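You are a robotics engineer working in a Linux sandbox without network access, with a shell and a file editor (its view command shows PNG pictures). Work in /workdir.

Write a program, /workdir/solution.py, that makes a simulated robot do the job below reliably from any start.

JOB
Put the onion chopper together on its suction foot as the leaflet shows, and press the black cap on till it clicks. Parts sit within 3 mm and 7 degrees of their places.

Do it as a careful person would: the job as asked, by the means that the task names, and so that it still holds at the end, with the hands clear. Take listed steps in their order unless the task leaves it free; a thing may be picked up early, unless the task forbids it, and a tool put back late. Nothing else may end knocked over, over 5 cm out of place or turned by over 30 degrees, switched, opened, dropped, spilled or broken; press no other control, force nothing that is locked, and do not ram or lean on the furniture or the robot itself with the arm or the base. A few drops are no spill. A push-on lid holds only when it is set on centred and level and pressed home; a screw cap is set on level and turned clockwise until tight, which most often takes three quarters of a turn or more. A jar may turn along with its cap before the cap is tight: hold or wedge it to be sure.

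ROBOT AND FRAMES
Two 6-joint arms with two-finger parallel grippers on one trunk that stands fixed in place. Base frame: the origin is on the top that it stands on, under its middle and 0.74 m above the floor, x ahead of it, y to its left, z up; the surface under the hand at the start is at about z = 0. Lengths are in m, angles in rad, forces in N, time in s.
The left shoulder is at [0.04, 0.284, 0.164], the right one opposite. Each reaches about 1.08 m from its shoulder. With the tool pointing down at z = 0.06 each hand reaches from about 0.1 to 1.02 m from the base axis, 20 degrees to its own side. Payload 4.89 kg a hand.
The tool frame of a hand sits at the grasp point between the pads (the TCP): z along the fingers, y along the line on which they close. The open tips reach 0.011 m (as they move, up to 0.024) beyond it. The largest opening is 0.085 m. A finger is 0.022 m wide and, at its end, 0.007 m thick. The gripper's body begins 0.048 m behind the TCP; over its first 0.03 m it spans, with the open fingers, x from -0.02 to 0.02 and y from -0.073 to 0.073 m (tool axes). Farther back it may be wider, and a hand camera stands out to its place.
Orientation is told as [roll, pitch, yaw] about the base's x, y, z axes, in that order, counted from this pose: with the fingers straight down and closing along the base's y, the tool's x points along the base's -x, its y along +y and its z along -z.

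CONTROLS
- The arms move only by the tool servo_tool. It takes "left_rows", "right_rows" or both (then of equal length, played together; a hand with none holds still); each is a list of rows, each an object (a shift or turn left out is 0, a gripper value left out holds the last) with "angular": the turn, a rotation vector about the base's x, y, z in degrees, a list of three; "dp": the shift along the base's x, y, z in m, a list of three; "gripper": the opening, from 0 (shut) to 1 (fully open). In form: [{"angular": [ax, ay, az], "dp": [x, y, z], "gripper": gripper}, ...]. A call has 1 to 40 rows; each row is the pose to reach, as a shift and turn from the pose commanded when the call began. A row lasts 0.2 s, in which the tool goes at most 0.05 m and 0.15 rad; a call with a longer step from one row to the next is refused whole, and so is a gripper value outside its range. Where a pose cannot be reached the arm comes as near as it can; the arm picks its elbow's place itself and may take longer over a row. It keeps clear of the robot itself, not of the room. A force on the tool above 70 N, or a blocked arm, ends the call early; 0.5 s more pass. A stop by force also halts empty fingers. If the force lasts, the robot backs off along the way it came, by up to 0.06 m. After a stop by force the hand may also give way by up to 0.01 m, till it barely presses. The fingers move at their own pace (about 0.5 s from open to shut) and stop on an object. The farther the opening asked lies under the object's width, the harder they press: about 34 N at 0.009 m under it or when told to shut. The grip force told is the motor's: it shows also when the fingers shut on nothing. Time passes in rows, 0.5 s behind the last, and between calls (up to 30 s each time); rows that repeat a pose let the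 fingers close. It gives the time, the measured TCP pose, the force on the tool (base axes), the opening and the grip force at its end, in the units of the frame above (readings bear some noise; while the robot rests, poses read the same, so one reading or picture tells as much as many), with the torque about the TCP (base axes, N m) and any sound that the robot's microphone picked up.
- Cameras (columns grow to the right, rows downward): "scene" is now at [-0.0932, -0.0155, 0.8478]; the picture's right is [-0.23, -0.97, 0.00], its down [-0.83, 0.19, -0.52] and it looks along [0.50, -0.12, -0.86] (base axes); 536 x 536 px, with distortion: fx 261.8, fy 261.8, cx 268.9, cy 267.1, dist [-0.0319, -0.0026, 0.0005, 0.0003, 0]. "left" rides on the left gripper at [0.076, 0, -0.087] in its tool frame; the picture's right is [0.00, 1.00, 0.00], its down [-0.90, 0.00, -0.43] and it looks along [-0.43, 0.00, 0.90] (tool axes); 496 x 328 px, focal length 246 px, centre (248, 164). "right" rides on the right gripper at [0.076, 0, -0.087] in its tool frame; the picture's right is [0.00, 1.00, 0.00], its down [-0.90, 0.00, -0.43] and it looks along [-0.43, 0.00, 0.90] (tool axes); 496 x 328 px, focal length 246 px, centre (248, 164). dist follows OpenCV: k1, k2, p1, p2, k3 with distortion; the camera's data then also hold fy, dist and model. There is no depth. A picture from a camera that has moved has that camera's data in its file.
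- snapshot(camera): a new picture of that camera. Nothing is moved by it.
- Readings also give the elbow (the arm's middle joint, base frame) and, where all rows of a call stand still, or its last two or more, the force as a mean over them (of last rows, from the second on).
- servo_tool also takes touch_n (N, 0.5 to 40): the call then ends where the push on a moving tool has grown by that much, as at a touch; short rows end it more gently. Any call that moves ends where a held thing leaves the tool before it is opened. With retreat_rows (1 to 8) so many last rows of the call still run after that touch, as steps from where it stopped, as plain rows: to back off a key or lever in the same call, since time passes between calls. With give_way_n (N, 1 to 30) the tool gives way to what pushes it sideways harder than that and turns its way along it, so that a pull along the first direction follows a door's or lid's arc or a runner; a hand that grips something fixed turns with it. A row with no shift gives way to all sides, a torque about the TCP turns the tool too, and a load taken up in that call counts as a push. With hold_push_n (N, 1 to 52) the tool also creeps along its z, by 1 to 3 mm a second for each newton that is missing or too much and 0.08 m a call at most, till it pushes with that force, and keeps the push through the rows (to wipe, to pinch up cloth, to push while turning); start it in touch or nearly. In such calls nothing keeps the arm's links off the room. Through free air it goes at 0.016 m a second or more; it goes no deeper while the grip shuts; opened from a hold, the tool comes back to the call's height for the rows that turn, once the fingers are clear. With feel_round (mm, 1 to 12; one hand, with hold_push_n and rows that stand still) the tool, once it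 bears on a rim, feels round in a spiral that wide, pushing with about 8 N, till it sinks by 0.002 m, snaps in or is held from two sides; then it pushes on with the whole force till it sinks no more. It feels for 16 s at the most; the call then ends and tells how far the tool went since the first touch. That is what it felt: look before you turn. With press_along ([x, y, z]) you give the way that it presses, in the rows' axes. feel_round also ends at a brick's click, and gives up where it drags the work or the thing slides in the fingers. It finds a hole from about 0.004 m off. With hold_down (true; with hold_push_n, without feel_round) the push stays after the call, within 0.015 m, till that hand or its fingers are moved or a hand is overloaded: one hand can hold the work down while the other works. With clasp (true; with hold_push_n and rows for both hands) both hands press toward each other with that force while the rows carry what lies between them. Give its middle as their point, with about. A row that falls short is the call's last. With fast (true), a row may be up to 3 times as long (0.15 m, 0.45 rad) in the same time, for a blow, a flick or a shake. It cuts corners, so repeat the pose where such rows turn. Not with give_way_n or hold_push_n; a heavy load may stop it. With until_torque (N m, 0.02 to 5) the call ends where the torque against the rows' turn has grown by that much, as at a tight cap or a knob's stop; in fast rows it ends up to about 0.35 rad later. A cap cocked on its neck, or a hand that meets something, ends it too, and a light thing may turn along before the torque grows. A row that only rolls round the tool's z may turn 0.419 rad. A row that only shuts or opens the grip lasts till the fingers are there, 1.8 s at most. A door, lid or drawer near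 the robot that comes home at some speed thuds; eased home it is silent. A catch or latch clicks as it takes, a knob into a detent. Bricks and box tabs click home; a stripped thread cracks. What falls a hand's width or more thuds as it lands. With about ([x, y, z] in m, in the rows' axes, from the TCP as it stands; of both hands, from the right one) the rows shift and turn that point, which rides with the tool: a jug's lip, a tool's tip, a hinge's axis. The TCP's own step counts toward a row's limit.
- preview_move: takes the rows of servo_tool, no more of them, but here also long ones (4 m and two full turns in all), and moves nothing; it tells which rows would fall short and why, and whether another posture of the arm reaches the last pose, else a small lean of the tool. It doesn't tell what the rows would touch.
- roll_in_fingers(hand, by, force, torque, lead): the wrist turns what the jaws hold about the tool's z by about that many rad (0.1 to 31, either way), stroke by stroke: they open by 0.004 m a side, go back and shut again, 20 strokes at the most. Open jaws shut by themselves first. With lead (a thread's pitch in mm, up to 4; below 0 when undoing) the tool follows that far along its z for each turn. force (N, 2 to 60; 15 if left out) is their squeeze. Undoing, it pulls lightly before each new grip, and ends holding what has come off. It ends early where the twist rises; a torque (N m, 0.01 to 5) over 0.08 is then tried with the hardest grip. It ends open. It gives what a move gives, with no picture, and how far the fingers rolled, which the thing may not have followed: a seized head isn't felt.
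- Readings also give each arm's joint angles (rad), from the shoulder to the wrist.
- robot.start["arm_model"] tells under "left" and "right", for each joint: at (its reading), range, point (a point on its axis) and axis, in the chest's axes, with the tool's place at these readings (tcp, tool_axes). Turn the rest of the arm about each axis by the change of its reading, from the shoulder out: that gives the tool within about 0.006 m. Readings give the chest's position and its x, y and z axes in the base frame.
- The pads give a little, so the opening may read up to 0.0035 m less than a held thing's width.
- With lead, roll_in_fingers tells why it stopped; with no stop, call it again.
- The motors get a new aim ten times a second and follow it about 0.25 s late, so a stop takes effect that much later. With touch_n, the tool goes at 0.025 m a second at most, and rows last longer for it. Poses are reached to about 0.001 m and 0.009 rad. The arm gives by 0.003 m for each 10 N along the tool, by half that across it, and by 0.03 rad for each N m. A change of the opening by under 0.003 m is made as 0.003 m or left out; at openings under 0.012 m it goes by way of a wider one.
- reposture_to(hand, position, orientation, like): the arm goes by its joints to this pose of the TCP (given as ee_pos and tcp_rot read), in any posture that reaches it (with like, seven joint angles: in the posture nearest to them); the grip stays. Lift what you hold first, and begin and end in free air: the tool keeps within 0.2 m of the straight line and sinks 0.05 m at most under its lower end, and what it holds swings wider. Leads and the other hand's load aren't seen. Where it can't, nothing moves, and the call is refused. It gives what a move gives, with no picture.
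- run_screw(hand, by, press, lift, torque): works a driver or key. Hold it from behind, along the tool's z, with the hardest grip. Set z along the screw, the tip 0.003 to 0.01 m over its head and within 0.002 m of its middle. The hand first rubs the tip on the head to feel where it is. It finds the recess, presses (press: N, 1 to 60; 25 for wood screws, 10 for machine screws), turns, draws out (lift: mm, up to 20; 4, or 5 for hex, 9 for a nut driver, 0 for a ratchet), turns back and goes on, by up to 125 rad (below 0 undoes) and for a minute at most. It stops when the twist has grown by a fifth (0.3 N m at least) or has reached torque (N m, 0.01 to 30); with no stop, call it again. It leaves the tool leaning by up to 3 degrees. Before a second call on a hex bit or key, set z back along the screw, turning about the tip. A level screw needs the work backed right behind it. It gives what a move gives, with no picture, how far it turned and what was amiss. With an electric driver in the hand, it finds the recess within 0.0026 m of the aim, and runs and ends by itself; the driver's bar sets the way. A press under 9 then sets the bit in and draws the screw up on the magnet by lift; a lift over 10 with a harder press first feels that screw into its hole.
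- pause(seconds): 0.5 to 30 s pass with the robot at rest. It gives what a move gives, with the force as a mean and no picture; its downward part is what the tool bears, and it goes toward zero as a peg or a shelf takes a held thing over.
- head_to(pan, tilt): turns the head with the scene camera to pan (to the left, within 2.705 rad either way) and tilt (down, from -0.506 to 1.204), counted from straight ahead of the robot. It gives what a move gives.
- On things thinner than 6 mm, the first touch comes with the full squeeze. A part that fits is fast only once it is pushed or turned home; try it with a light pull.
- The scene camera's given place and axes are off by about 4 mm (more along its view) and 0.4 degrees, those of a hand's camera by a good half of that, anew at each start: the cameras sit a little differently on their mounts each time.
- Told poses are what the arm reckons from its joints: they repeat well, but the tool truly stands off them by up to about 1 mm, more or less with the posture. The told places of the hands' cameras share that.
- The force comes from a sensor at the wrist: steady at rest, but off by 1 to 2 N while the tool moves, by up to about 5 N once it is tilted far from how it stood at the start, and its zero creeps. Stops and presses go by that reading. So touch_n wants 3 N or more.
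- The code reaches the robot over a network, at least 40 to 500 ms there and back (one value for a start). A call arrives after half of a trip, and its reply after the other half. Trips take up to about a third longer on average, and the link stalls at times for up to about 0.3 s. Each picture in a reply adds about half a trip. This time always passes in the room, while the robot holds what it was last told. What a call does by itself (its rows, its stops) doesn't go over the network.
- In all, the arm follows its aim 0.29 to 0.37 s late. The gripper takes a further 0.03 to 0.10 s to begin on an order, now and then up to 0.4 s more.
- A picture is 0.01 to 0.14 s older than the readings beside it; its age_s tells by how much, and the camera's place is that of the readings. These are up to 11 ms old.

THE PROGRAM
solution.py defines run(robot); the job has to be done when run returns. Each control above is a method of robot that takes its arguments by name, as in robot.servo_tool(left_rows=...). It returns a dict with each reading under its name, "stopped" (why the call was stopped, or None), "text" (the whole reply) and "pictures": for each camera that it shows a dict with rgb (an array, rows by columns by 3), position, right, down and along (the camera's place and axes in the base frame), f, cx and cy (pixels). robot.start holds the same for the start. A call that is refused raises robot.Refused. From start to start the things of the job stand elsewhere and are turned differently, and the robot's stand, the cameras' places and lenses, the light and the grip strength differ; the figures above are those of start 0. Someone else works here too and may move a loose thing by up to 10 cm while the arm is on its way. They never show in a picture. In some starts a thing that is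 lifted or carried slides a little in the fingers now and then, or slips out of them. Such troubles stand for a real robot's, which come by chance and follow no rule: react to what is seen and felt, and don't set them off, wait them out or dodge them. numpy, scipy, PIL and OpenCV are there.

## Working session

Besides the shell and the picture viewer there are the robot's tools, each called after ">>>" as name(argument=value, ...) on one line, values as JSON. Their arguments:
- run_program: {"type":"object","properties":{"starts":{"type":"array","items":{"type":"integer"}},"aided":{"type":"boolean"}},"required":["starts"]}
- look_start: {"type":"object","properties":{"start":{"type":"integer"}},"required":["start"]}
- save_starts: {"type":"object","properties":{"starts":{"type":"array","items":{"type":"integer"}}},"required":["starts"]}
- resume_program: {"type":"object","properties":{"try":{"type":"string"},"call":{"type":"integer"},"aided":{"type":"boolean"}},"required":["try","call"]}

Start 0 reads:
t: 0.0
left_ee_pos: [0.5182, 0.2158, 0.3434]
left_tcp_rot: [0.0, -0.002, 0.0]
left_contact_force: [0.0, 0.0, 0.0]
left_ft_torque: [0.0, 0.0, 0.0]
left_grip_width: 0.0851
left_gripper_force: 0.1
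left_joint angles: [0.148, -0.021, 0.0, 1.6, 1.581, 1.571, 0.148]
left_elbow: [0.0499, 0.414, 0.5891]
right_ee_pos: [0.5171, -0.2175, 0.3088]
right_tcp_rot: [0.0, -0.001, 0.0]
right_contact_force: [0.0, 0.0, 0.0]
right_ft_torque: [0.0, 0.0, 0.0]
right_grip_width: 0.0851
right_gripper_force: 0.1
right_joint angles: [0.147, -0.021, 0.0, 1.689, 1.669, 1.571, 0.147]
right_elbow: [0.0499, -0.414, 0.5888]
chest position: [0.0001, 0.0001, 0.1639]
chest axes: [[1.0, 0.0, 0.0], [0.0, 1.0, 0.0], [0.0, 0.0, 1.0]]
head pan, tilt: [-0.227, 1.026]
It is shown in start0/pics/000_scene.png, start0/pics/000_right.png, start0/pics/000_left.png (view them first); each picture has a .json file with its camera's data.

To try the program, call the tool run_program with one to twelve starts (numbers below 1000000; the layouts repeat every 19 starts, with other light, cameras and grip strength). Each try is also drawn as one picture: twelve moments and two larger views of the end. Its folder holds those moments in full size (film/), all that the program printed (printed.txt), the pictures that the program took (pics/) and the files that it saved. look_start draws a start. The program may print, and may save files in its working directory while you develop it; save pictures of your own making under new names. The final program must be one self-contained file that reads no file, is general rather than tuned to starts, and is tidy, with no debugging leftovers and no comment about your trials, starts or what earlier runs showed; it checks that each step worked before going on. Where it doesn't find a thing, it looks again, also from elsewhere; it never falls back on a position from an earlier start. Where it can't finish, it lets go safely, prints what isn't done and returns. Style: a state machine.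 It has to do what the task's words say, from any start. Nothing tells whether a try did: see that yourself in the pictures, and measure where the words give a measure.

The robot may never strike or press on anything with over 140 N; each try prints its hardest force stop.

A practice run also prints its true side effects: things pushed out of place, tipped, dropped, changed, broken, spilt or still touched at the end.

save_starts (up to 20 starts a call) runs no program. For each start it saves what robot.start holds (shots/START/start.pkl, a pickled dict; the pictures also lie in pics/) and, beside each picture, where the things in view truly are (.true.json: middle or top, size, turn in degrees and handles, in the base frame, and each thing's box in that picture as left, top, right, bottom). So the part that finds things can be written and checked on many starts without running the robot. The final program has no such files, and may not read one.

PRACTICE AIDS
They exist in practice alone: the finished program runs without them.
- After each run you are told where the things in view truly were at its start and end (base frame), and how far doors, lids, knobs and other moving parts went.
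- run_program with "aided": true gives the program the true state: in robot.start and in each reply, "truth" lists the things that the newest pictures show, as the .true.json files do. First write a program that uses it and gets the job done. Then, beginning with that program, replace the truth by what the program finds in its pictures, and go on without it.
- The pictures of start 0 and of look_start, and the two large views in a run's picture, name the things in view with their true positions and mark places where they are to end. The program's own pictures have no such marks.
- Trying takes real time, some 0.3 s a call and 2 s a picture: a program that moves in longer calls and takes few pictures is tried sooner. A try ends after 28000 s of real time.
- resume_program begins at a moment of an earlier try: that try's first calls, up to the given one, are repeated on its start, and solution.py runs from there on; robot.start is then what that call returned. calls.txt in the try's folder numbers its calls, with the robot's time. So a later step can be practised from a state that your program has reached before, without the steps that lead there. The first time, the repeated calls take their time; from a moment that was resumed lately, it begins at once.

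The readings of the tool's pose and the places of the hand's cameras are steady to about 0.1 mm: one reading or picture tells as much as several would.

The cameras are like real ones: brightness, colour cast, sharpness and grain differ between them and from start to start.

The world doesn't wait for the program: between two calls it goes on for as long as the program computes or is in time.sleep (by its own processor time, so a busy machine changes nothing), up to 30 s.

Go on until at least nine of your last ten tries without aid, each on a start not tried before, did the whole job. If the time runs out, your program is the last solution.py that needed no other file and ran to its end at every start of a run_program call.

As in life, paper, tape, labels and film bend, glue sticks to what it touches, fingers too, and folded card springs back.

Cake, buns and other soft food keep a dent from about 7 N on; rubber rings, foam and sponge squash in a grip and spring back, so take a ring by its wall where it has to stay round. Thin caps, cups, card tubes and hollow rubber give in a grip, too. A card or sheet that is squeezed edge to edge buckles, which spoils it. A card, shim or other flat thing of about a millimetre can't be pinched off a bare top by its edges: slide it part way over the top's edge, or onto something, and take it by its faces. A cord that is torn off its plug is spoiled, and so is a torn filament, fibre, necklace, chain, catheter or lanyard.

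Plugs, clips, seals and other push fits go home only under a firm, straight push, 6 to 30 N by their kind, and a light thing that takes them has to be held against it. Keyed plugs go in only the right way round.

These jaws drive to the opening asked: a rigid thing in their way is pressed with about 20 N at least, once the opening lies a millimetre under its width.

```bash
cd /workdir; ls -laR . | head -50; cat start0/pics/*.json; nproc; python3 -V
```

```text
.:
total 16
drwxr-xr-x  4 agent agent 4096 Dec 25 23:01 .
drwxr-xr-x 22 root  root  4096 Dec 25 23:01 ..
drwxr-xr-x  2 agent agent 4096 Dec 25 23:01 pics
drwxr-xr-x  3 agent agent 4096 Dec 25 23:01 start0

./pics:
total 8
drwxr-xr-x 2 agent agent 4096 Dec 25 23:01 .
drwxr-xr-x 4 agent agent 4096 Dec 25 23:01 ..

./start0:
total 12
drwxr-xr-x 3 agent agent 4096 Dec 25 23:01 .
drwxr-xr-x 4 agent agent 4096 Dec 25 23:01 ..
drwxr-xr-x 2 agent agent 4096 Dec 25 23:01 pics

./start0/pics:
total 816
drwxr-xr-x 2 agent agent   4096 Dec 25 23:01 .
drwxr-xr-x 3 agent agent   4096 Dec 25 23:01 ..
-rw-r--r-- 1 agent agent    195 Jan  1  1970 000_left.json
-rw-r--r-- 1 agent agent 190382 Jan  1  1970 000_left.png
-rw-r--r-- 1 agent agent    197 Jan  1  1970 000_right.json
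-rw-r--r-- 1 agent agent 206799 Jan  1  1970 000_right.png
-rw-r--r-- 1 agent agent    278 Jan  1  1970 000_scene.json
-rw-r--r-- 1 agent agent 412095 Jan  1  1970 000_scene.png
{"position": [0.4412, 0.2157, 0.4296], "right": [-0.0004, 1.0, 0.0001], "down": [0.9026, 0.0003, 0.4306], "along": [0.4306, 0.0002, -0.9026], "f": 246.1, "cx": 248.0, "cy": 164.0, "age_s": 0.033}{"position": [0.4417, -0.2165, 0.3961], "right": [-0.0006, 1.0, -0.0004], "down": [0.9025, 0.0008, 0.4308], "along": [0.4308, -0.0001, -0.9025], "f": 246.1, "cx": 248.0, "cy": 164.0, "age_s": 0.02}{"position": [-0.0932, -0.0155, 0.8478], "right": [-0.2256, -0.9742, 0.0], "down": [-0.8337, 0.193, -0.5174], "along": [0.504, -0.1167, -0.8558], "f": 261.8, "cx": 268.9, "cy": 267.1, "fy": 261.8, "dist": [-0.0319, -0.0026, 0.0005, 0.0003, 0], "model": "radial", "age_s": 0.045}2
Python 3.13.15
```

View /workdir/start0/pics/000_scene.png

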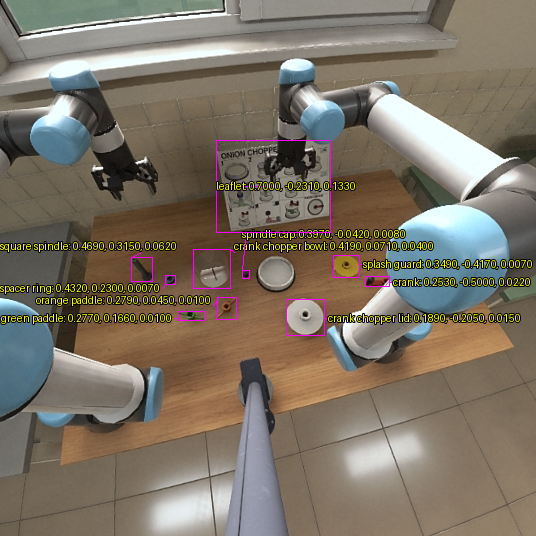

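View /workdir/start0/pics/000_right.png

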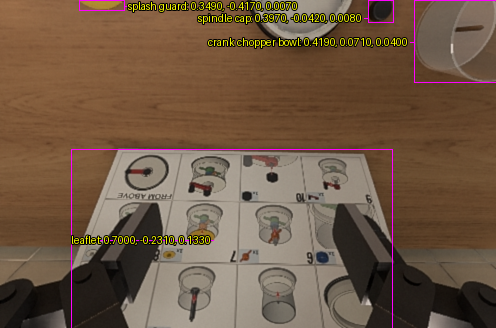

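View /workdir/start0/pics/000_left.png

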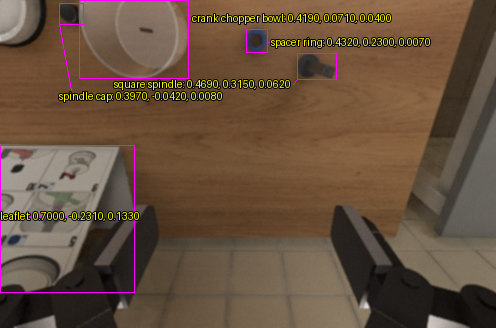

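>>> save_starts(starts=[0,1,2,3,4,5,6,7,8,9,10,11,12,13,14,15,16,17,18])

```text
shots/0: start.pkl, pics/000_scene.true.json, pics/000_right.true.json, pics/000_left.true.json
shots/1: start.pkl, pics/000_scene.true.json, pics/000_right.true.json, pics/000_left.true.json
shots/2: start.pkl, pics/000_scene.true.json, pics/000_right.true.json, pics/000_left.true.json
shots/3: start.pkl, pics/000_scene.true.json, pics/000_right.true.json, pics/000_left.true.json
shots/4: start.pkl, pics/000_scene.true.json, pics/000_right.true.json, pics/000_left.true.json
shots/5: start.pkl, pics/000_scene.true.json, pics/000_right.true.json, pics/000_left.true.json
shots/6: start.pkl, pics/000_scene.true.json, pics/000_right.true.json, pics/000_left.true.json
shots/7: start.pkl, pics/000_scene.true.json, pics/000_right.true.json, pics/000_left.true.json
shots/8: start.pkl, pics/000_scene.true.json, pics/000_right.true.json, pics/000_left.true.json
shots/9: start.pkl, pics/000_scene.true.json, pics/000_right.true.json, pics/000_left.true.json
shots/10: start.pkl, pics/000_scene.true.json, pics/000_right.true.json, pics/000_left.true.json
shots/11: start.pkl, pics/000_scene.true.json, pics/000_right.true.json, pics/000_left.true.json
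shots/12: start.pkl, pics/000_scene.true.json, pics/000_right.true.json, pics/000_left.true.json
shots/13: start.pkl, pics/000_scene.true.json, pics/000_right.true.json, pics/000_left.true.json
shots/14: start.pkl, pics/000_scene.true.json, pics/000_right.true.json, pics/000_left.true.json
shots/15: start.pkl, pics/000_scene.true.json, pics/000_right.true.json, pics/000_left.true.json
shots/16: start.pkl, pics/000_scene.true.json, pics/000_right.true.json, pics/000_left.true.json
shots/17: start.pkl, pics/000_scene.true.json, pics/000_right.true.json, pics/000_left.true.json
shots/18: start.pkl, pics/000_scene.true.json, pics/000_right.true.json, pics/000_left.true.json
```

>>> look_start(start=1)

```text
t: 0.0
left_ee_pos: [0.5501, 0.227, 0.3195]
left_tcp_rot: [0.0, -0.002, 0.0]
left_contact_force: [0.0, 0.0, 0.0]
left_ft_torque: [0.0, 0.0, 0.0]
left_grip_width: 0.0853
left_gripper_force: 0.0
left_joint angles: [0.117, 0.042, 0.0, 1.599, 1.642, 1.571, 0.119]
left_elbow: [0.077, 0.411, 0.589]
right_ee_pos: [0.5177, -0.217, 0.3183]
right_tcp_rot: [0.0, 0.0, -0.002]
right_contact_force: [0.0, 0.0, 0.0]
right_ft_torque: [0.0, 0.0, 0.0]
right_grip_width: 0.0853
right_gripper_force: 0.0
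right_joint angles: [0.147, -0.021, 0.0, 1.663, 1.644, 1.571, 0.148]
right_elbow: [0.05, -0.4138, 0.589]
chest position: [-0.0001, -0.0001, 0.1639]
chest axes: [[1.0, 0.0, 0.0], [0.0, 1.0, 0.0], [0.0, 0.0, 1.0]]
head pan, tilt: [-0.164, 1.056]
pictures: runs/002_start1/pics/000_scene.png, runs/002_start1/pics/000_right.png, runs/002_start1/pics/000_left.png
```

```bash
cd /workdir; ls shots/0 shots/0/pics; cat shots/0/pics/000_scene.true.json; echo; python3 -c "
import pickle
d=pickle.load(open('shots/0/start.pkl','rb'))
for k,v in d.items():
    if k=='pictures':
        for c,p in v.items(): print(c,{a:(b if a!='rgb' else b.shape) for a,b in p.items()})
    else: print(k,v)
"; pip list 2>/dev/null
```

```text
shots/0:
pics
start.pkl

shots/0/pics:
000_left.json
000_left.png
000_left.true.json
000_right.json
000_right.png
000_right.true.json
000_scene.json
000_scene.png
000_scene.true.json
{"time_s": 0.0, "things": [{"name": "crank chopper bowl", "centre": [0.419, 0.071, 0.04], "size": [0.12, 0.12, 0.08], "yaw": -106.0, "tilt": 0, "foot_top_z": [0.0, 0.08], "box": [193, 249, 230, 288]}, {"name": "square spindle", "centre": [0.469, 0.315, 0.062], "size": [0.036, 0.036, 0.124], "yaw": 71.0, "tilt": 0, "foot_top_z": [0.0, 0.124], "box": [131, 257, 152, 281]}, {"name": "green paddle", "centre": [0.277, 0.166, 0.01], "size": [0.093, 0.029, 0.02], "yaw": -116.0, "tilt": 0, "foot_top_z": [0.0, 0.02], "box": [178, 311, 204, 320]}, {"name": "spacer ring", "centre": [0.432, 0.23, 0.007], "size": [0.031, 0.031, 0.014], "yaw": 125.0, "tilt": 0, "foot_top_z": [0.0, 0.014], "box": [165, 275, 175, 284]}, {"name": "orange paddle", "centre": [0.279, 0.045, 0.01], "size": [0.093, 0.029, 0.02], "yaw": -51.0, "tilt": 0, "foot_top_z": [0.0, 0.02], "box": [217, 297, 236, 319]}, {"name": "splash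 guard", "centre": [0.349, -0.417, 0.007], "size": [0.096, 0.096, 0.014], "yaw": 165.0, "tilt": 0, "foot_top_z": [0.0, 0.014], "box": [333, 255, 359, 277]}, {"name": "crank chopper lid", "centre": [0.189, -0.205, 0.015], "size": [0.126, 0.126, 0.03], "yaw": -131.0, "tilt": 0, "foot_top_z": [0.0, 0.03], "box": [286, 299, 324, 335]}, {"name": "crank", "centre": [0.253, -0.5, 0.022], "size": [0.089, 0.029, 0.044], "yaw": 81.0, "tilt": 0, "foot_top_z": [0.0, 0.044], "box": [365, 276, 389, 286]}, {"name": "spindle cap", "centre": [0.397, -0.042, 0.008], "size": [0.026, 0.026, 0.016], "yaw": -56.0, "tilt": 0, "foot_top_z": [0.0, 0.016], "box": [242, 270, 249, 278]}, {"name": "leaflet", "centre": [0.7, -0.231, 0.133], "size": [0.42, 0.193, 0.265], "yaw": -91.0, "tilt": 0, "foot_top_z": [0.0, 0.265], "box": [216, 140, 330, 232]}]}
stopped None
text t: 0.0
left_ee_pos: [0.5182, 0.2158, 0.3434]
left_tcp_rot: [0.0, -0.002, 0.0]
left_contact_force: [0.0, 0.0, 0.0]
left_ft_torque: [0.0, 0.0, 0.0]
left_grip_width: 0.0851
left_gripper_force: 0.1
left_joint angles: [0.148, -0.021, 0.0, 1.6, 1.581, 1.571, 0.148]
left_elbow: [0.0499, 0.414, 0.5891]
right_ee_pos: [0.5171, -0.2175, 0.3088]
right_tcp_rot: [0.0, -0.001, 0.0]
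right_contact_force: [0.0, 0.0, 0.0]
right_ft_torque: [0.0, 0.0, 0.0]
right_grip_width: 0.0851
right_gripper_force: 0.1
right_joint angles: [0.147, -0.021, 0.0, 1.689, 1.669, 1.571, 0.147]
right_elbow: [0.0499, -0.414, 0.5888]
chest position: [0.0001, 0.0001, 0.1639]
chest axes: [[1.0, 0.0, 0.0], [0.0, 1.0, 0.0], [0.0, 0.0, 1.0]]
head pan, tilt: [-0.227, 1.026]
t 0.0
left_ee_pos [0.5182, 0.2158, 0.3434]
left_tcp_rot [0.0, -0.002, 0.0]
left_contact_force [0.0, 0.0, 0.0]
left_ft_torque [0.0, 0.0, 0.0]
left_grip_width 0.0851
left_gripper_force 0.1
left_joint angles [0.148, -0.021, 0.0, 1.6, 1.581, 1.571, 0.148]
left_elbow [0.0499, 0.414, 0.5891]
right_ee_pos [0.5171, -0.2175, 0.3088]
right_tcp_rot [0.0, -0.001, 0.0]
right_contact_force [0.0, 0.0, 0.0]
right_ft_torque [0.0, 0.0, 0.0]
right_grip_width 0.0851
right_gripper_force 0.1
right_joint angles [0.147, -0.021, 0.0, 1.689, 1.669, 1.571, 0.147]
right_elbow [0.0499, -0.414, 0.5888]
chest position [0.0001, 0.0001, 0.1639]
chest axes [[1.0, 0.0, 0.0], [0.0, 1.0, 0.0], [0.0, 0.0, 1.0]]
head pan, tilt [-0.227, 1.026]
scene {'position': array([-0.0932, -0.0155,  0.8478]), 'right': array([-0.2256, -0.9742,  0.    ]), 'down': array([-0.8337,  0.193 , -0.5174]), 'along': array([ 0.504 , -0.1167, -0.8558]), 'f': 261.8, 'cx': 268.9, 'cy': 267.1, 'fy': 261.8, 'dist': array([-0.0319, -0.0026,  0.0005,  0.0003,  0.    ]), 'model': 'radial', 'age_s': 0.045, 'rgb': (536, 536, 3)}
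right {'position': array([ 0.4417, -0.2165,  0.3961]), 'right': array([-6.e-04,  1.e+00, -4.e-04]), 'down': array([9.025e-01, 8.000e-04, 4.308e-01]), 'along': array([ 4.308e-01, -1.000e-04, -9.025e-01]), 'f': 246.1, 'cx': 248.0, 'cy': 164.0, 'age_s': 0.02, 'rgb': (328, 496, 3)}
left {'position': array([0.4412, 0.2157, 0.4296]), 'right': array([-4.e-04,  1.e+00,  1.e-04]), 'down': array([9.026e-01, 3.000e-04, 4.306e-01]), 'along': array([ 4.306e-01,  2.000e-04, -9.026e-01]), 'f': 246.1, 'cx': 248.0, 'cy': 164.0, 'age_s': 0.033, 'rgb': (328, 496, 3)}
arm_model {'left': {'at': [0.1487, -0.02077, 0.0, 1.60117, 1.58162, 1.57062, 0.1487], 'range': [[-2.96706, 2.96706], [-1.65806, 1.95477], [0.0, 0.0], [0.03491, 2.86234], [-1.15192, 4.76475], [-2.96706, 2.96706], [-3.05433, 3.05433]], 'point': [[0.06, 0.42, 0.0], [0.0396, 0.2835, 0.0], [0.0396, 0.2835, 0.0], [0.0502, 0.4144, 0.4249], [0.4379, 0.3563, 0.4212], [0.4191, 0.2307, 0.4212], [0.5181, 0.2159, 0.3213]], 'axis': [[0.0, 0.0, -1.0], [0.1482, 0.989, 0.0], [0.0, 0.0, 0.0], [0.1482, 0.989, 0.0], [-0.1482, -0.989, 0.0], [0.989, -0.1482, 0.0013], [-0.0012, 0.0003, 1.0]], 'slides': [False, False, False, False, False, False, False], 'tcp': [0.5183, 0.2158, 0.1793], 'tool_axes': [[-1.0, 0.0, -0.0012], [0.0, 1.0, -0.0003], [0.0012, -0.0003, -1.0]]}, 'right': {'at': [0.14626, -0.02077, 0.0, 1.68878, 1.66923, 1.57167, 0.14608], 'range': [[-2.96706, 2.96706], [-1.65806, 1.95477], [0.0, 0.0], [0.03491, 2.86234], [-1.15192, 4.76475], [-2.96706, 2.96706], [-3.05433, 3.05433]], 'point': [[0.06, -0.42, 0.0], [0.0399, -0.2835, 0.0], [0.0399, -0.2835, 0.0], [0.0502, -0.4144, 0.4249], [0.4362, -0.3575, 0.3869], [0.4177, -0.2319, 0.3869], [0.5168, -0.2174, 0.287]], 'axis': [[0.0, 0.0, 1.0], [-0.1457, 0.9893, 0.0], [0.0, 0.0, 0.0], [-0.1457, 0.9893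, 0.0], [0.1457, -0.9893, 0.0], [-0.9893, -0.1457, -0.0013], [0.0014, -0.0006, -1.0]], 'slides': [False, False, False, False, False, False, False], 'tcp': [0.517, -0.2175, 0.145], 'tool_axes': [[-1.0, -0.0002, -0.0014], [-0.0002, 1.0, -0.0006], [0.0014, -0.0006, -1.0]]}}
```

View /workdir/runs/002_start1/pics/000_scene.png

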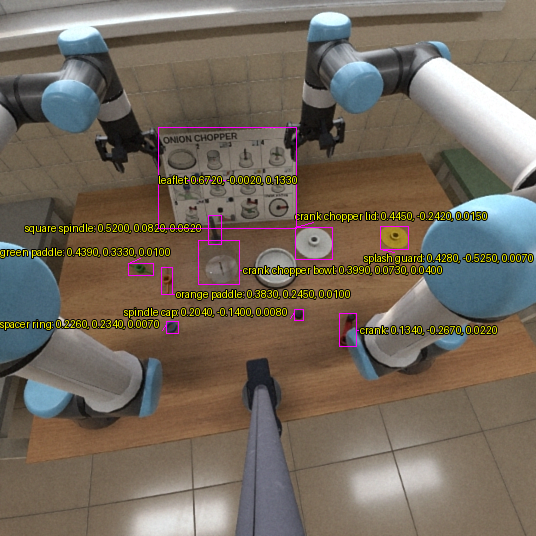

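```bash
cd /workdir; python3 -c "
import json,pickle
for s in range(19):
    T={}
    for c in ['scene','left','right']:
        for t in json.load(open(f'shots/{s}/pics/000_{c}.true.json'))['things']: T.setdefault(t['name'],t)
    d=pickle.load(open(f'shots/{s}/start.pkl','rb'))
    print(s,d['left_ee_pos'],d['right_ee_pos'],d['head pan, tilt'],d['pictures']['scene']['position'],d['pictures']['scene']['f'],d['pictures']['left']['f'])
    print('   ',' | '.join(f\"{n.split()[-1] if 'paddle' not in n else n[:3]} {t['centre'][0]:.2f},{t['centre'][1]:.2f} {t['yaw']:.0f}\" for n,t in T.items()))
    if s==0: S0={n:t['size'] for n,t in T.items()}
    else:
        for n,t in T.items():
            if S0.get(n)!=t['size']: print('      size',n,t['size'],t['foot_top_z'])
"
python3 -c "
import pickle,numpy as np,cv2
ims=[pickle.load(open(f'/workdir/shots/{s}/start.pkl','rb'))['pictures']['scene']['rgb'][90:400,30:506] for s in range(19)]
ims.append(ims[0]*0)
m=np.vstack([np.hstack(ims[i*4:i*4+4]) for i in range(5)])
cv2.imwrite('/workdir/pics/all.png',m[...,::-1])
"
```

```text
0 [0.5182, 0.2158, 0.3434] [0.5171, -0.2175, 0.3088] [-0.227, 1.026] [-0.0932 -0.0155  0.8478] 261.8 246.1
    bowl 0.42,0.07 -106 | spindle 0.47,0.32 71 | gre 0.28,0.17 -116 | ring 0.43,0.23 125 | ora 0.28,0.04 -51 | guard 0.35,-0.42 165 | lid 0.19,-0.20 -131 | crank 0.25,-0.50 81 | cap 0.40,-0.04 -56 | leaflet 0.70,-0.23 -91
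1 [0.5501, 0.227, 0.3195] [0.5177, -0.217, 0.3183] [-0.164, 1.056] [-0.0942 -0.0108  0.846 ] 300.1 246.1
    bowl 0.40,0.07 -114 | spindle 0.52,0.08 107 | gre 0.44,0.33 -122 | ring 0.23,0.23 93 | ora 0.38,0.24 -179 | guard 0.43,-0.53 34 | lid 0.45,-0.24 110 | crank 0.13,-0.27 -29 | cap 0.20,-0.14 -12 | leaflet 0.67,-0.00 -95
2 [0.5264, 0.1945, 0.2767] [0.4986, -0.2571, 0.2581] [-0.157, 1.134] [-0.0995 -0.0095  0.8408] 243.1 246.1
    bowl 0.30,0.13 9 | spindle 0.17,-0.04 112 | gre 0.16,0.04 -156 | ring 0.40,0.01 146 | ora 0.20,0.32 -90 | guard 0.32,-0.56 34 | lid 0.37,-0.38 -78 | crank 0.16,-0.23 29 | cap 0.29,-0.04 14 | leaflet 0.60,-0.13 -92
3 [0.6081, 0.0917, 0.2752] [0.2936, -0.8865, 0.2574] [-0.244, 1.136] [-0.1007 -0.0149  0.8408] 261.9 246.1
    bowl 0.46,0.01 -145 | spindle 0.38,-0.32 9 | gre 0.27,-0.05 -180 | ring 0.51,0.19 127 | ora 0.37,0.18 -143 | guard 0.42,-0.58 47 | lid 0.23,-0.24 -142 | leaflet 0.69,-0.02 -89
4 [0.568, 0.3845, 0.2554] [0.5343, -0.1704, 0.2868] [-0.017, 1.138] [-0.0991 -0.0011  0.8406] 278.6 246.1
    bowl 0.51,0.22 -96 | spindle 0.50,0.34 -65 | gre 0.20,0.14 -50 | ring 0.28,0.05 -23 | ora 0.32,0.28 133 | guard 0.42,-0.39 -172 | lid 0.37,-0.20 92 | crank 0.16,-0.24 37 | cap 0.20,-0.06 23 | leaflet 0.62,-0.17 -87
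5 [0.6451, 0.2965, 0.3011] [0.6658, -0.3459, 0.2849] [-0.188, 0.993] [-0.0906 -0.0132  0.8502] 286.3 246.1
    bowl 0.41,0.10 -14 | spindle 0.30,0.17 97 | gre 0.16,0.01 170 | ring 0.19,0.14 82 | ora 0.48,0.30 -122 | guard 0.48,-0.41 150 | lid 0.41,-0.23 51 | crank 0.25,-0.37 61 | cap 0.25,-0.14 64 | leaflet 0.68,-0.02 -85
6 [0.561, 0.2806, 0.2627] [0.5868, -0.2964, 0.2793] [-0.108, 1.201] [-0.104  -0.0061  0.837 ] 250.7 246.1
    bowl 0.14,0.03 72 | spindle 0.41,0.00 155 | gre 0.24,0.34 -105 | ring 0.31,0.21 0 | ora 0.58,0.26 83 | guard 0.48,-0.48 -96 | lid 0.33,-0.20 -57 | cap 0.31,-0.41 113 | leaflet 0.64,-0.08 -87
7 [0.5575, 0.2723, 0.2673] [0.5421, -0.1454, 0.2572] [-0.021, 1.005] [-0.0901 -0.0015  0.8493] 254.4 246.1
    bowl 0.45,0.13 -143 | spindle 0.18,0.03 -163 | gre 0.27,0.15 -102 | ring 0.37,0.41 -87 | ora 0.42,0.32 105 | guard 0.62,-0.30 18 | lid 0.47,-0.22 79 | crank 0.16,-0.14 -155 | cap 0.33,-0.20 -87 | leaflet 0.68,0.01 -89
8 [0.5354, 0.2725, 0.287] [0.5079, -0.2372, 0.3094] [-0.161, 0.979] [-0.0893 -0.0115  0.8512] 286.5 246.1
    bowl 0.22,0.00 80 | spindle 0.47,-0.06 -178 | gre 0.26,0.18 -84 | ring 0.46,0.06 -166 | ora 0.37,0.25 -72 | guard 0.33,-0.39 28 | lid 0.42,-0.20 -72 | crank 0.20,-0.33 15 | cap 0.30,-0.20 160 | leaflet 0.63,-0.09 -87
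9 [0.5411, 0.1494, 0.2884] [0.6458, -0.3148, 0.2854] [-0.223, 1.201] [-0.105  -0.0125  0.837 ] 244.0 246.1
    bowl 0.37,0.13 62 | spindle 0.25,0.02 28 | gre 0.24,0.17 61 | ring 0.38,0.29 16 | ora 0.27,0.31 83 | guard 0.38,-0.25 170 | lid 0.28,-0.41 -70 | crank 0.10,-0.14 13 | cap 0.18,-0.25 35 | leaflet 0.67,-0.05 -92
10 [0.5994, 0.3809, 0.2998] [0.5559, -0.0762, 0.2452] [0.007, 1.162] [-1.008e-01  4.000e-04  8.392e-01] 242.5 246.1
    bowl 0.46,0.31 79 | spindle 0.02,0.13 -108 | gre 0.34,0.09 122 | ora 0.22,0.17 130 | guard 0.38,-0.25 0 | lid 0.19,-0.25 77 | crank 0.28,-0.39 -29 | cap 0.12,0.02 146 | leaflet 0.59,-0.05 -90
11 [0.5049, 0.2449, 0.272] [0.6877, -0.3618, 0.2474] [-0.134, 1.194] [-0.1037 -0.0076  0.8373] 258.9 246.1
    bowl 0.44,0.13 98 | spindle 0.36,-0.18 177 | gre 0.29,0.15 -137 | ring 0.37,0.30 -48 | ora 0.46,0.35 98 | guard 0.46,-0.25 84 | lid 0.13,-0.23 -167 | crank 0.34,-0.30 118 | leaflet 0.69,0.05 -87
12 [0.5149, 0.3133, 0.3204] [0.5434, -0.1396, 0.287] [-0.042, 1.152] [-0.1    -0.0025  0.8399] 247.2 246.1
    bowl 0.38,0.12 -102 | spindle 0.32,0.34 -171 | ring 0.27,0.05 165 | ora 0.00,0.11 134 | guard 0.32,-0.44 90 | lid 0.37,-0.23 153 | crank 0.19,-0.27 66 | leaflet 0.61,-0.17 -92
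13 [0.5691, 0.3038, 0.3406] [0.5391, -0.1559, 0.3512] [-0.037, 1.136] [-0.0989 -0.0022  0.8408] 251.4 246.1
    bowl 0.41,0.14 180 | spindle 0.28,-0.07 -147 | gre 0.52,0.26 61 | ring 0.23,0.13 158 | ora 0.24,0.20 21 | guard 0.22,-0.22 -57 | lid 0.43,-0.26 -157 | crank 0.29,0.06 179 | cap 0.21,-0.10 157 | leaflet 0.65,-0.09 -83
14 [0.5313, 0.2773, 0.2439] [0.6415, -0.2068, 0.2807] [-0.133, 1.126] [-0.0987 -0.0082  0.8413] 283.2 246.1
    bowl 0.19,0.14 124 | spindle 0.39,0.25 -9 | gre 0.38,0.15 -52 | ring 0.31,0.30 -48 | ora 0.45,0.38 37 | lid 0.38,-0.27 167 | crank 0.24,-0.09 -17 | cap 0.33,-0.16 140 | leaflet 0.64,-0.12 -78
15 [0.5224, 0.3026, 0.2604] [0.5865, -0.1632, 0.2577] [0.075, 1.094] [-0.0961  0.0048  0.8434] 258.3 246.1
    bowl 0.48,0.07 82 | spindle 0.24,0.26 -73 | gre 0.25,0.14 22 | ring 0.45,0.17 161 | ora 0.48,0.35 -32 | guard 0.13,-0.25 -9 | lid 0.48,-0.23 -174 | crank 0.26,-0.14 45 | cap 0.50,-0.13 -63 | leaflet 0.69,-0.16 -89
16 [0.6317, 0.3876, 0.3342] [0.5414, -0.1478, 0.3294] [-0.087, 1.098] [-0.0965 -0.0055  0.8431] 242.2 246.1
    bowl 0.42,0.16 -118 | spindle 0.17,0.14 12 | gre 0.38,0.32 -161 | ring 0.25,0.20 124 | ora 0.56,0.38 -136 | guard 0.41,-0.48 -30 | lid 0.45,-0.13 0 | crank 0.40,-0.32 84 | cap 0.30,-0.17 -177 | leaflet 0.70,0.07 -89
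17 [0.6398, 0.0995, 0.2471] [0.5204, -0.3821, 0.3372] [-0.283, 1.096] [-0.0986 -0.0179  0.8433] 245.7 246.1
    bowl 0.42,-0.01 97 | spindle 0.19,0.01 96 | gre 0.35,0.19 -107 | ring 0.12,0.01 -84 | ora 0.11,0.14 138 | lid 0.36,-0.42 -9 | crank 0.15,-0.22 -31 | cap 0.45,-0.27 -10 | leaflet 0.65,-0.12 -89
18 [0.5335, 0.1738, 0.3504] [0.4947, -0.2642, 0.3071] [0.024, 1.026] [-0.0914  0.0017  0.8479] 270.2 246.1
    bowl 0.43,0.14 131 | spindle 0.36,0.39 -2 | gre 0.28,0.27 95 | ring 0.60,0.32 124 | ora 0.12,-0.04 -87 | guard 0.41,-0.37 -104 | lid 0.17,-0.26 -140 | crank 0.45,-0.23 -35 | cap 0.29,-0.12 -61 | leaflet 0.65,-0.15 -88
```

View /workdir/pics/all.png

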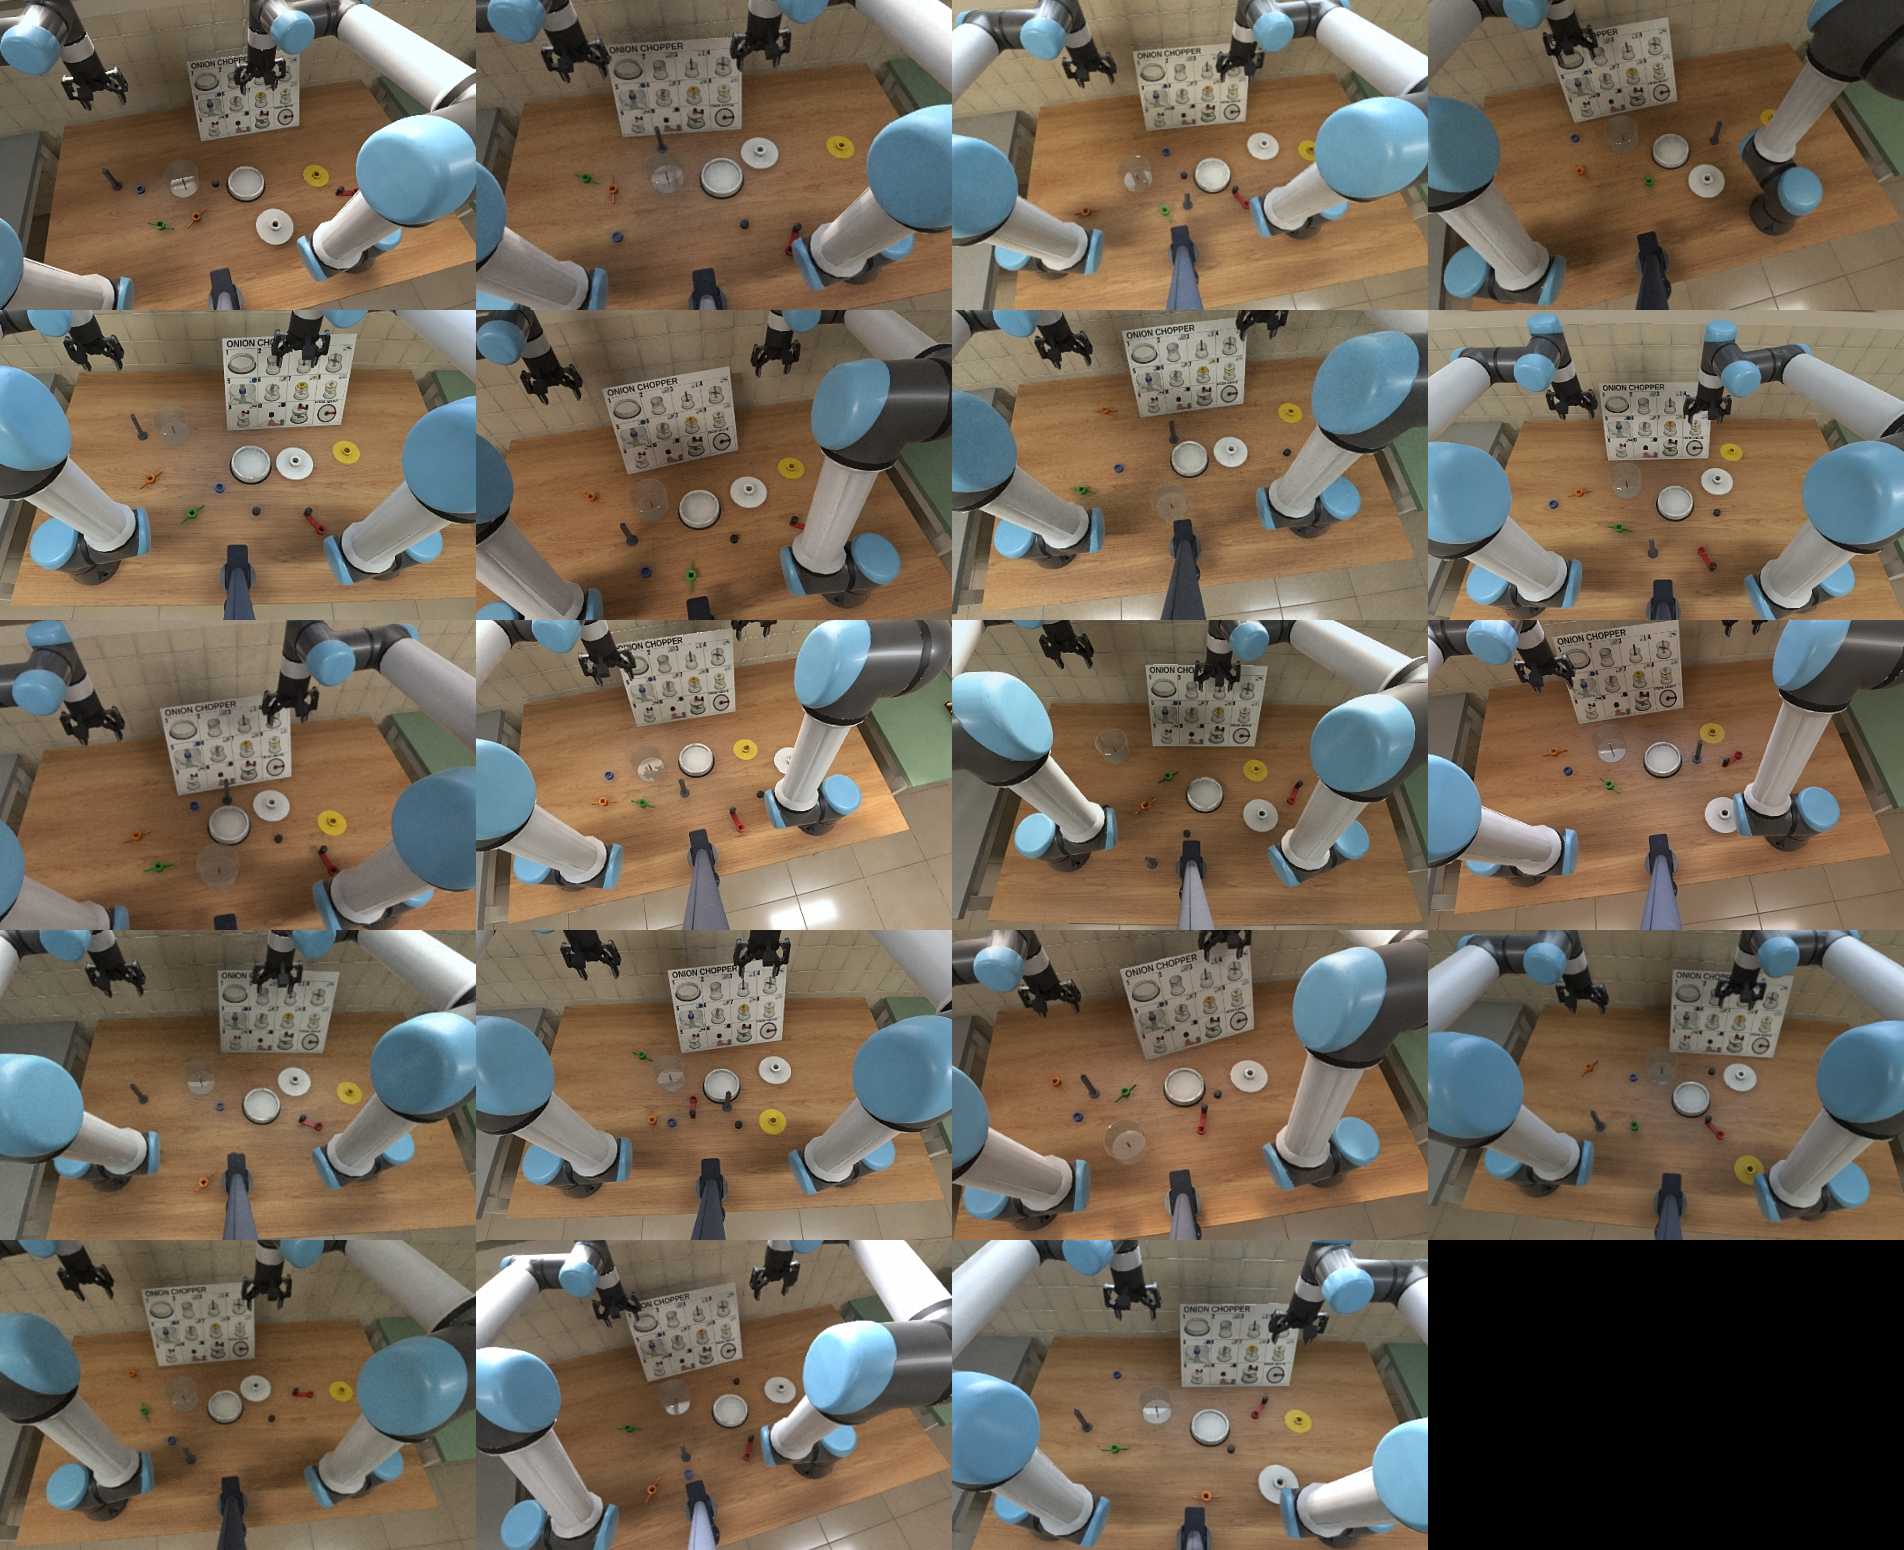

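```bash
mkdir -p /workdir/dev; cd /workdir; cat > dev/lib0.py <<'EOF'
import numpy as np, cv2, pickle, json
from scipy.spatial.transform import Rotation as Rot
R0=np.diag([-1.,1,-1])
def rot(rpy): return Rot.from_euler('xyz',rpy).as_matrix()@R0
class B:
    def __init__(s,robot):
        s.r=robot; s.last=robot.start; s.n=0; s.log=[]
    def pose(s,h): return np.array(s.last[h+'_ee_pos']), rot(s.last[h+'_tcp_rot'])
    def call(s,name,**k):
        o=getattr(s.r,name)(**k)
        if 'left_ee_pos' in o: s.last=o
        return o
    def go(s,h,p=None,R=None,g=None,step=0.045,**k):
        p0,Ra=s.pose(h)
        p=p0 if p is None else np.array(p,float); R=Ra if R is None else R
        rv=Rot.from_matrix(R@Ra.T).as_rotvec(); d=p-p0
        n=int(max(1,np.ceil(np.linalg.norm(d)/step),np.ceil(np.linalg.norm(rv)/0.14)))
        rows=[]
        for i in range(1,n+1):
            r={'dp':(d*i/n).tolist(),'angular':np.degrees(rv*i/n).tolist()}
            if g is not None: r['gripper']=g
            rows.append(r)
        return s.call('servo_tool',**{h+'_rows':rows},**k)
    def snap(s,h,tag):
        o=s.call('snapshot',camera=h); p=o['pictures'][h]
        s.log.append((tag,h,p,{k:v for k,v in s.last.items() if k!='pictures'}))
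        return p
    def save(s): pickle.dump(s.log,open('log.pkl','wb'))
    def cam_at(s,h,target,dist,yaw,elev):
        """camera looks at target from dist, elevation elev (rad, pi/2= straight down), heading yaw"""
        pitch=(elev-np.pi/2)+np.arcsin(0.4307)
        R=rot([0,pitch,yaw])
        al=R@np.array([-0.4307,0,0.9025])
        c=np.array(target)-dist*al
        return s.go(h,c-R@np.array([0.076,0,-0.087]),R)
EOF
cat dev/lib0.py > solution.py; cat >> solution.py <<'EOF'
def run(robot):
    b=B(robot)
    T={t['name']:t for t in robot.start['truth']}
    print(robot.start.keys())
    L=np.array(T['leaflet']['centre']); ya=np.radians(T['leaflet']['yaw']+90)
    h='right'
    b.go('left',[0.4,0.55,0.35])
    u=np.array([-np.sin(ya),np.cos(ya),0]); 
    o=b.cam_at(h,L+[-0.04,0,0.02],0.30,ya,0.5); print(o['text'], list(o['pictures']))
    o=b.snap(h,'all'); 
    for dz,dx in [(0.08,-0.015),(0.0,-0.045),(-0.06,-0.07)]:
        for dy in [0.15,0.05,-0.05,-0.15]:
            o=b.cam_at(h,L+[dx,0,dz+0.02]+u*dy,0.16,ya,0.75 if dz<0 else 0.5); print(o['stopped'])
            b.snap(h,f'{dz}_{dy}')
    b.save()
EOF
```

```text
(no output)
```

>>> run_program(starts=[0], aided=true)

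```text
start 0: the program ran to its end; ended at 28 s after 27 calls; force stops 0; side effects: none; picture: runs/003_start0/film.png
truly, at the start (base frame, m): crank chopper bowl middle [0.419, 0.071, 0.04], turned -106.0 degrees; square spindle middle [0.469, 0.315, 0.062], turned 71.0 degrees; green paddle middle [0.277, 0.166, 0.01], turned -116.0 degrees; spacer ring middle [0.432, 0.23, 0.007], turned 125.0 degrees; orange paddle middle [0.279, 0.045, 0.01], turned -51.0 degrees; splash guard middle [0.349, -0.417, 0.007], turned 165.0 degrees; crank chopper lid middle [0.189, -0.205, 0.015], turned -131.0 degrees; crank middle [0.253, -0.5, 0.022], turned 81.0 degrees; spindle cap middle [0.397, -0.042, 0.008], turned -56.0 degrees; leaflet middle [0.7, -0.231, 0.133], turned -91.0 degrees
truly, at the end (base frame, m): crank chopper bowl middle [0.419, 0.071, 0.04], turned -106.0 degrees; square spindle middle [0.469, 0.315, 0.062], turned 71.0 degrees; green paddle middle [0.277, 0.166, 0.01], turned -116.0 degrees; spacer ring middle [0.432, 0.23, 0.007], turned 125.0 degrees; orange paddle middle [0.279, 0.045, 0.01], turned -51.0 degrees; splash guard middle [0.349, -0.417, 0.007], turned 165.0 degrees; crank chopper lid middle [0.189, -0.205, 0.015], turned -131.0 degrees; spindle cap middle [0.397, -0.042, 0.008], turned -56.0 degrees; leaflet middle [0.7, -0.231, 0.133], turned -91.0 degrees
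dict_keys(['stopped', 'text', 't', 'left_ee_pos', 'left_tcp_rot', 'left_contact_force', 'left_ft_torque', 'left_grip_width', 'left_gripper_force', 'left_joint angles', 'left_elbow', 'right_ee_pos', 'right_tcp_rot', 'right_contact_force', 'right_ft_torque', 'right_grip_width', 'right_gripper_force', 'right_joint angles', 'right_elbow', 'chest position', 'chest axes', 'head pan, tilt', 'truth', 'pictures', 'arm_model'])
t: 4.2
left_ee_pos: [0.3997, 0.55, 0.3496]
left_tcp_rot: [0.0, -0.002, 0.0]
left_contact_force: [0.1, -0.6, -0.7]
left_ft_torque: [0.09, -0.02, 0.0]
left_grip_width: 0.0851
left_gripper_force: 0.1
left_joint angles: [-0.742, -0.368, 0.0, 1.861, 1.492, 1.571, -0.742]
left_elbow: [-0.0479, 0.3111, 0.5611]
right_ee_pos: [0.5087, -0.2286, 0.2711]
right_tcp_rot: [-0.002, -0.627, -0.014]
right_contact_force: [-1.1, 1.1, -0.9]
right_ft_torque: [-0.16, -0.24, -0.07]
right_grip_width: 0.0851
right_gripper_force: 0.0
right_joint angles: [0.185, -0.234, 0.0, 2.248, 2.632, 1.688, 0.162]
right_elbow: [-0.0378, -0.4311, 0.5769]
right joints allow a turn about the tool's z of: [2.793, -3.142]
chest position: [0.0001, 0.0001, 0.1639]
chest axes: [[1.0, -0.0001, 0.0], [0.0001, 1.0, 0.0], [0.0, 0.0, 1.0]]
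head pan, tilt: [-0.227, 1.026] []
None
None
None
None
None
None
None
None
None
None
None
None
```

```bash
cd /workdir; ls -R runs/003_start0 | head -80; cat runs/003_start0/calls.txt | head; python3 -c "
import pickle,numpy as np,cv2
L=pickle.load(open('runs/003_start0/log.pkl','rb'))
ims=[l[2]['rgb'][::-1,::-1] for l in L]
cv2.imwrite('pics/a.png',cv2.resize(ims[0],None,fx=3,fy=3,interpolation=cv2.INTER_CUBIC)[...,::-1])
m=np.vstack([np.hstack(ims[1+i*4:1+i*4+4]) for i in range(3)])
cv2.imwrite('pics/b.png',m[...,::-1])
"
```

```text
runs/003_start0:
calls.txt
film
film.png
log.pkl
pics
printed.txt
solution.py

runs/003_start0/film:
00_0s.png
01_0s.png
02_6s.png
03_6s.png
04_12s.png
05_12s.png
06_18s.png
07_18s.png
08_24s.png
09_24s.png
10_28s.png
11_28s.png

runs/003_start0/pics:
000_left.json
000_left.png
000_right.json
000_right.png
000_scene.json
000_scene.png
003_right.json
003_right.png
006_right.json
006_right.png
008_right.json
008_right.png
010_right.json
010_right.png
013_right.json
013_right.png
015_right.json
015_right.png
017_right.json
017_right.png
020_right.json
020_right.png
022_right.json
022_right.png
024_right.json
024_right.png
027_right.json
027_right.png
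029_right.json
029_right.png
031_right.json
031_right.png
1 2.4 s servo_tool
2 4.2 s servo_tool
3 4.4 s snapshot
4 6.4 s servo_tool
5 6.6 s snapshot
6 8.1 s servo_tool
7 8.3 s snapshot
8 9.8 s servo_tool
9 10.0 s snapshot
10 11.5 s servo_tool
```

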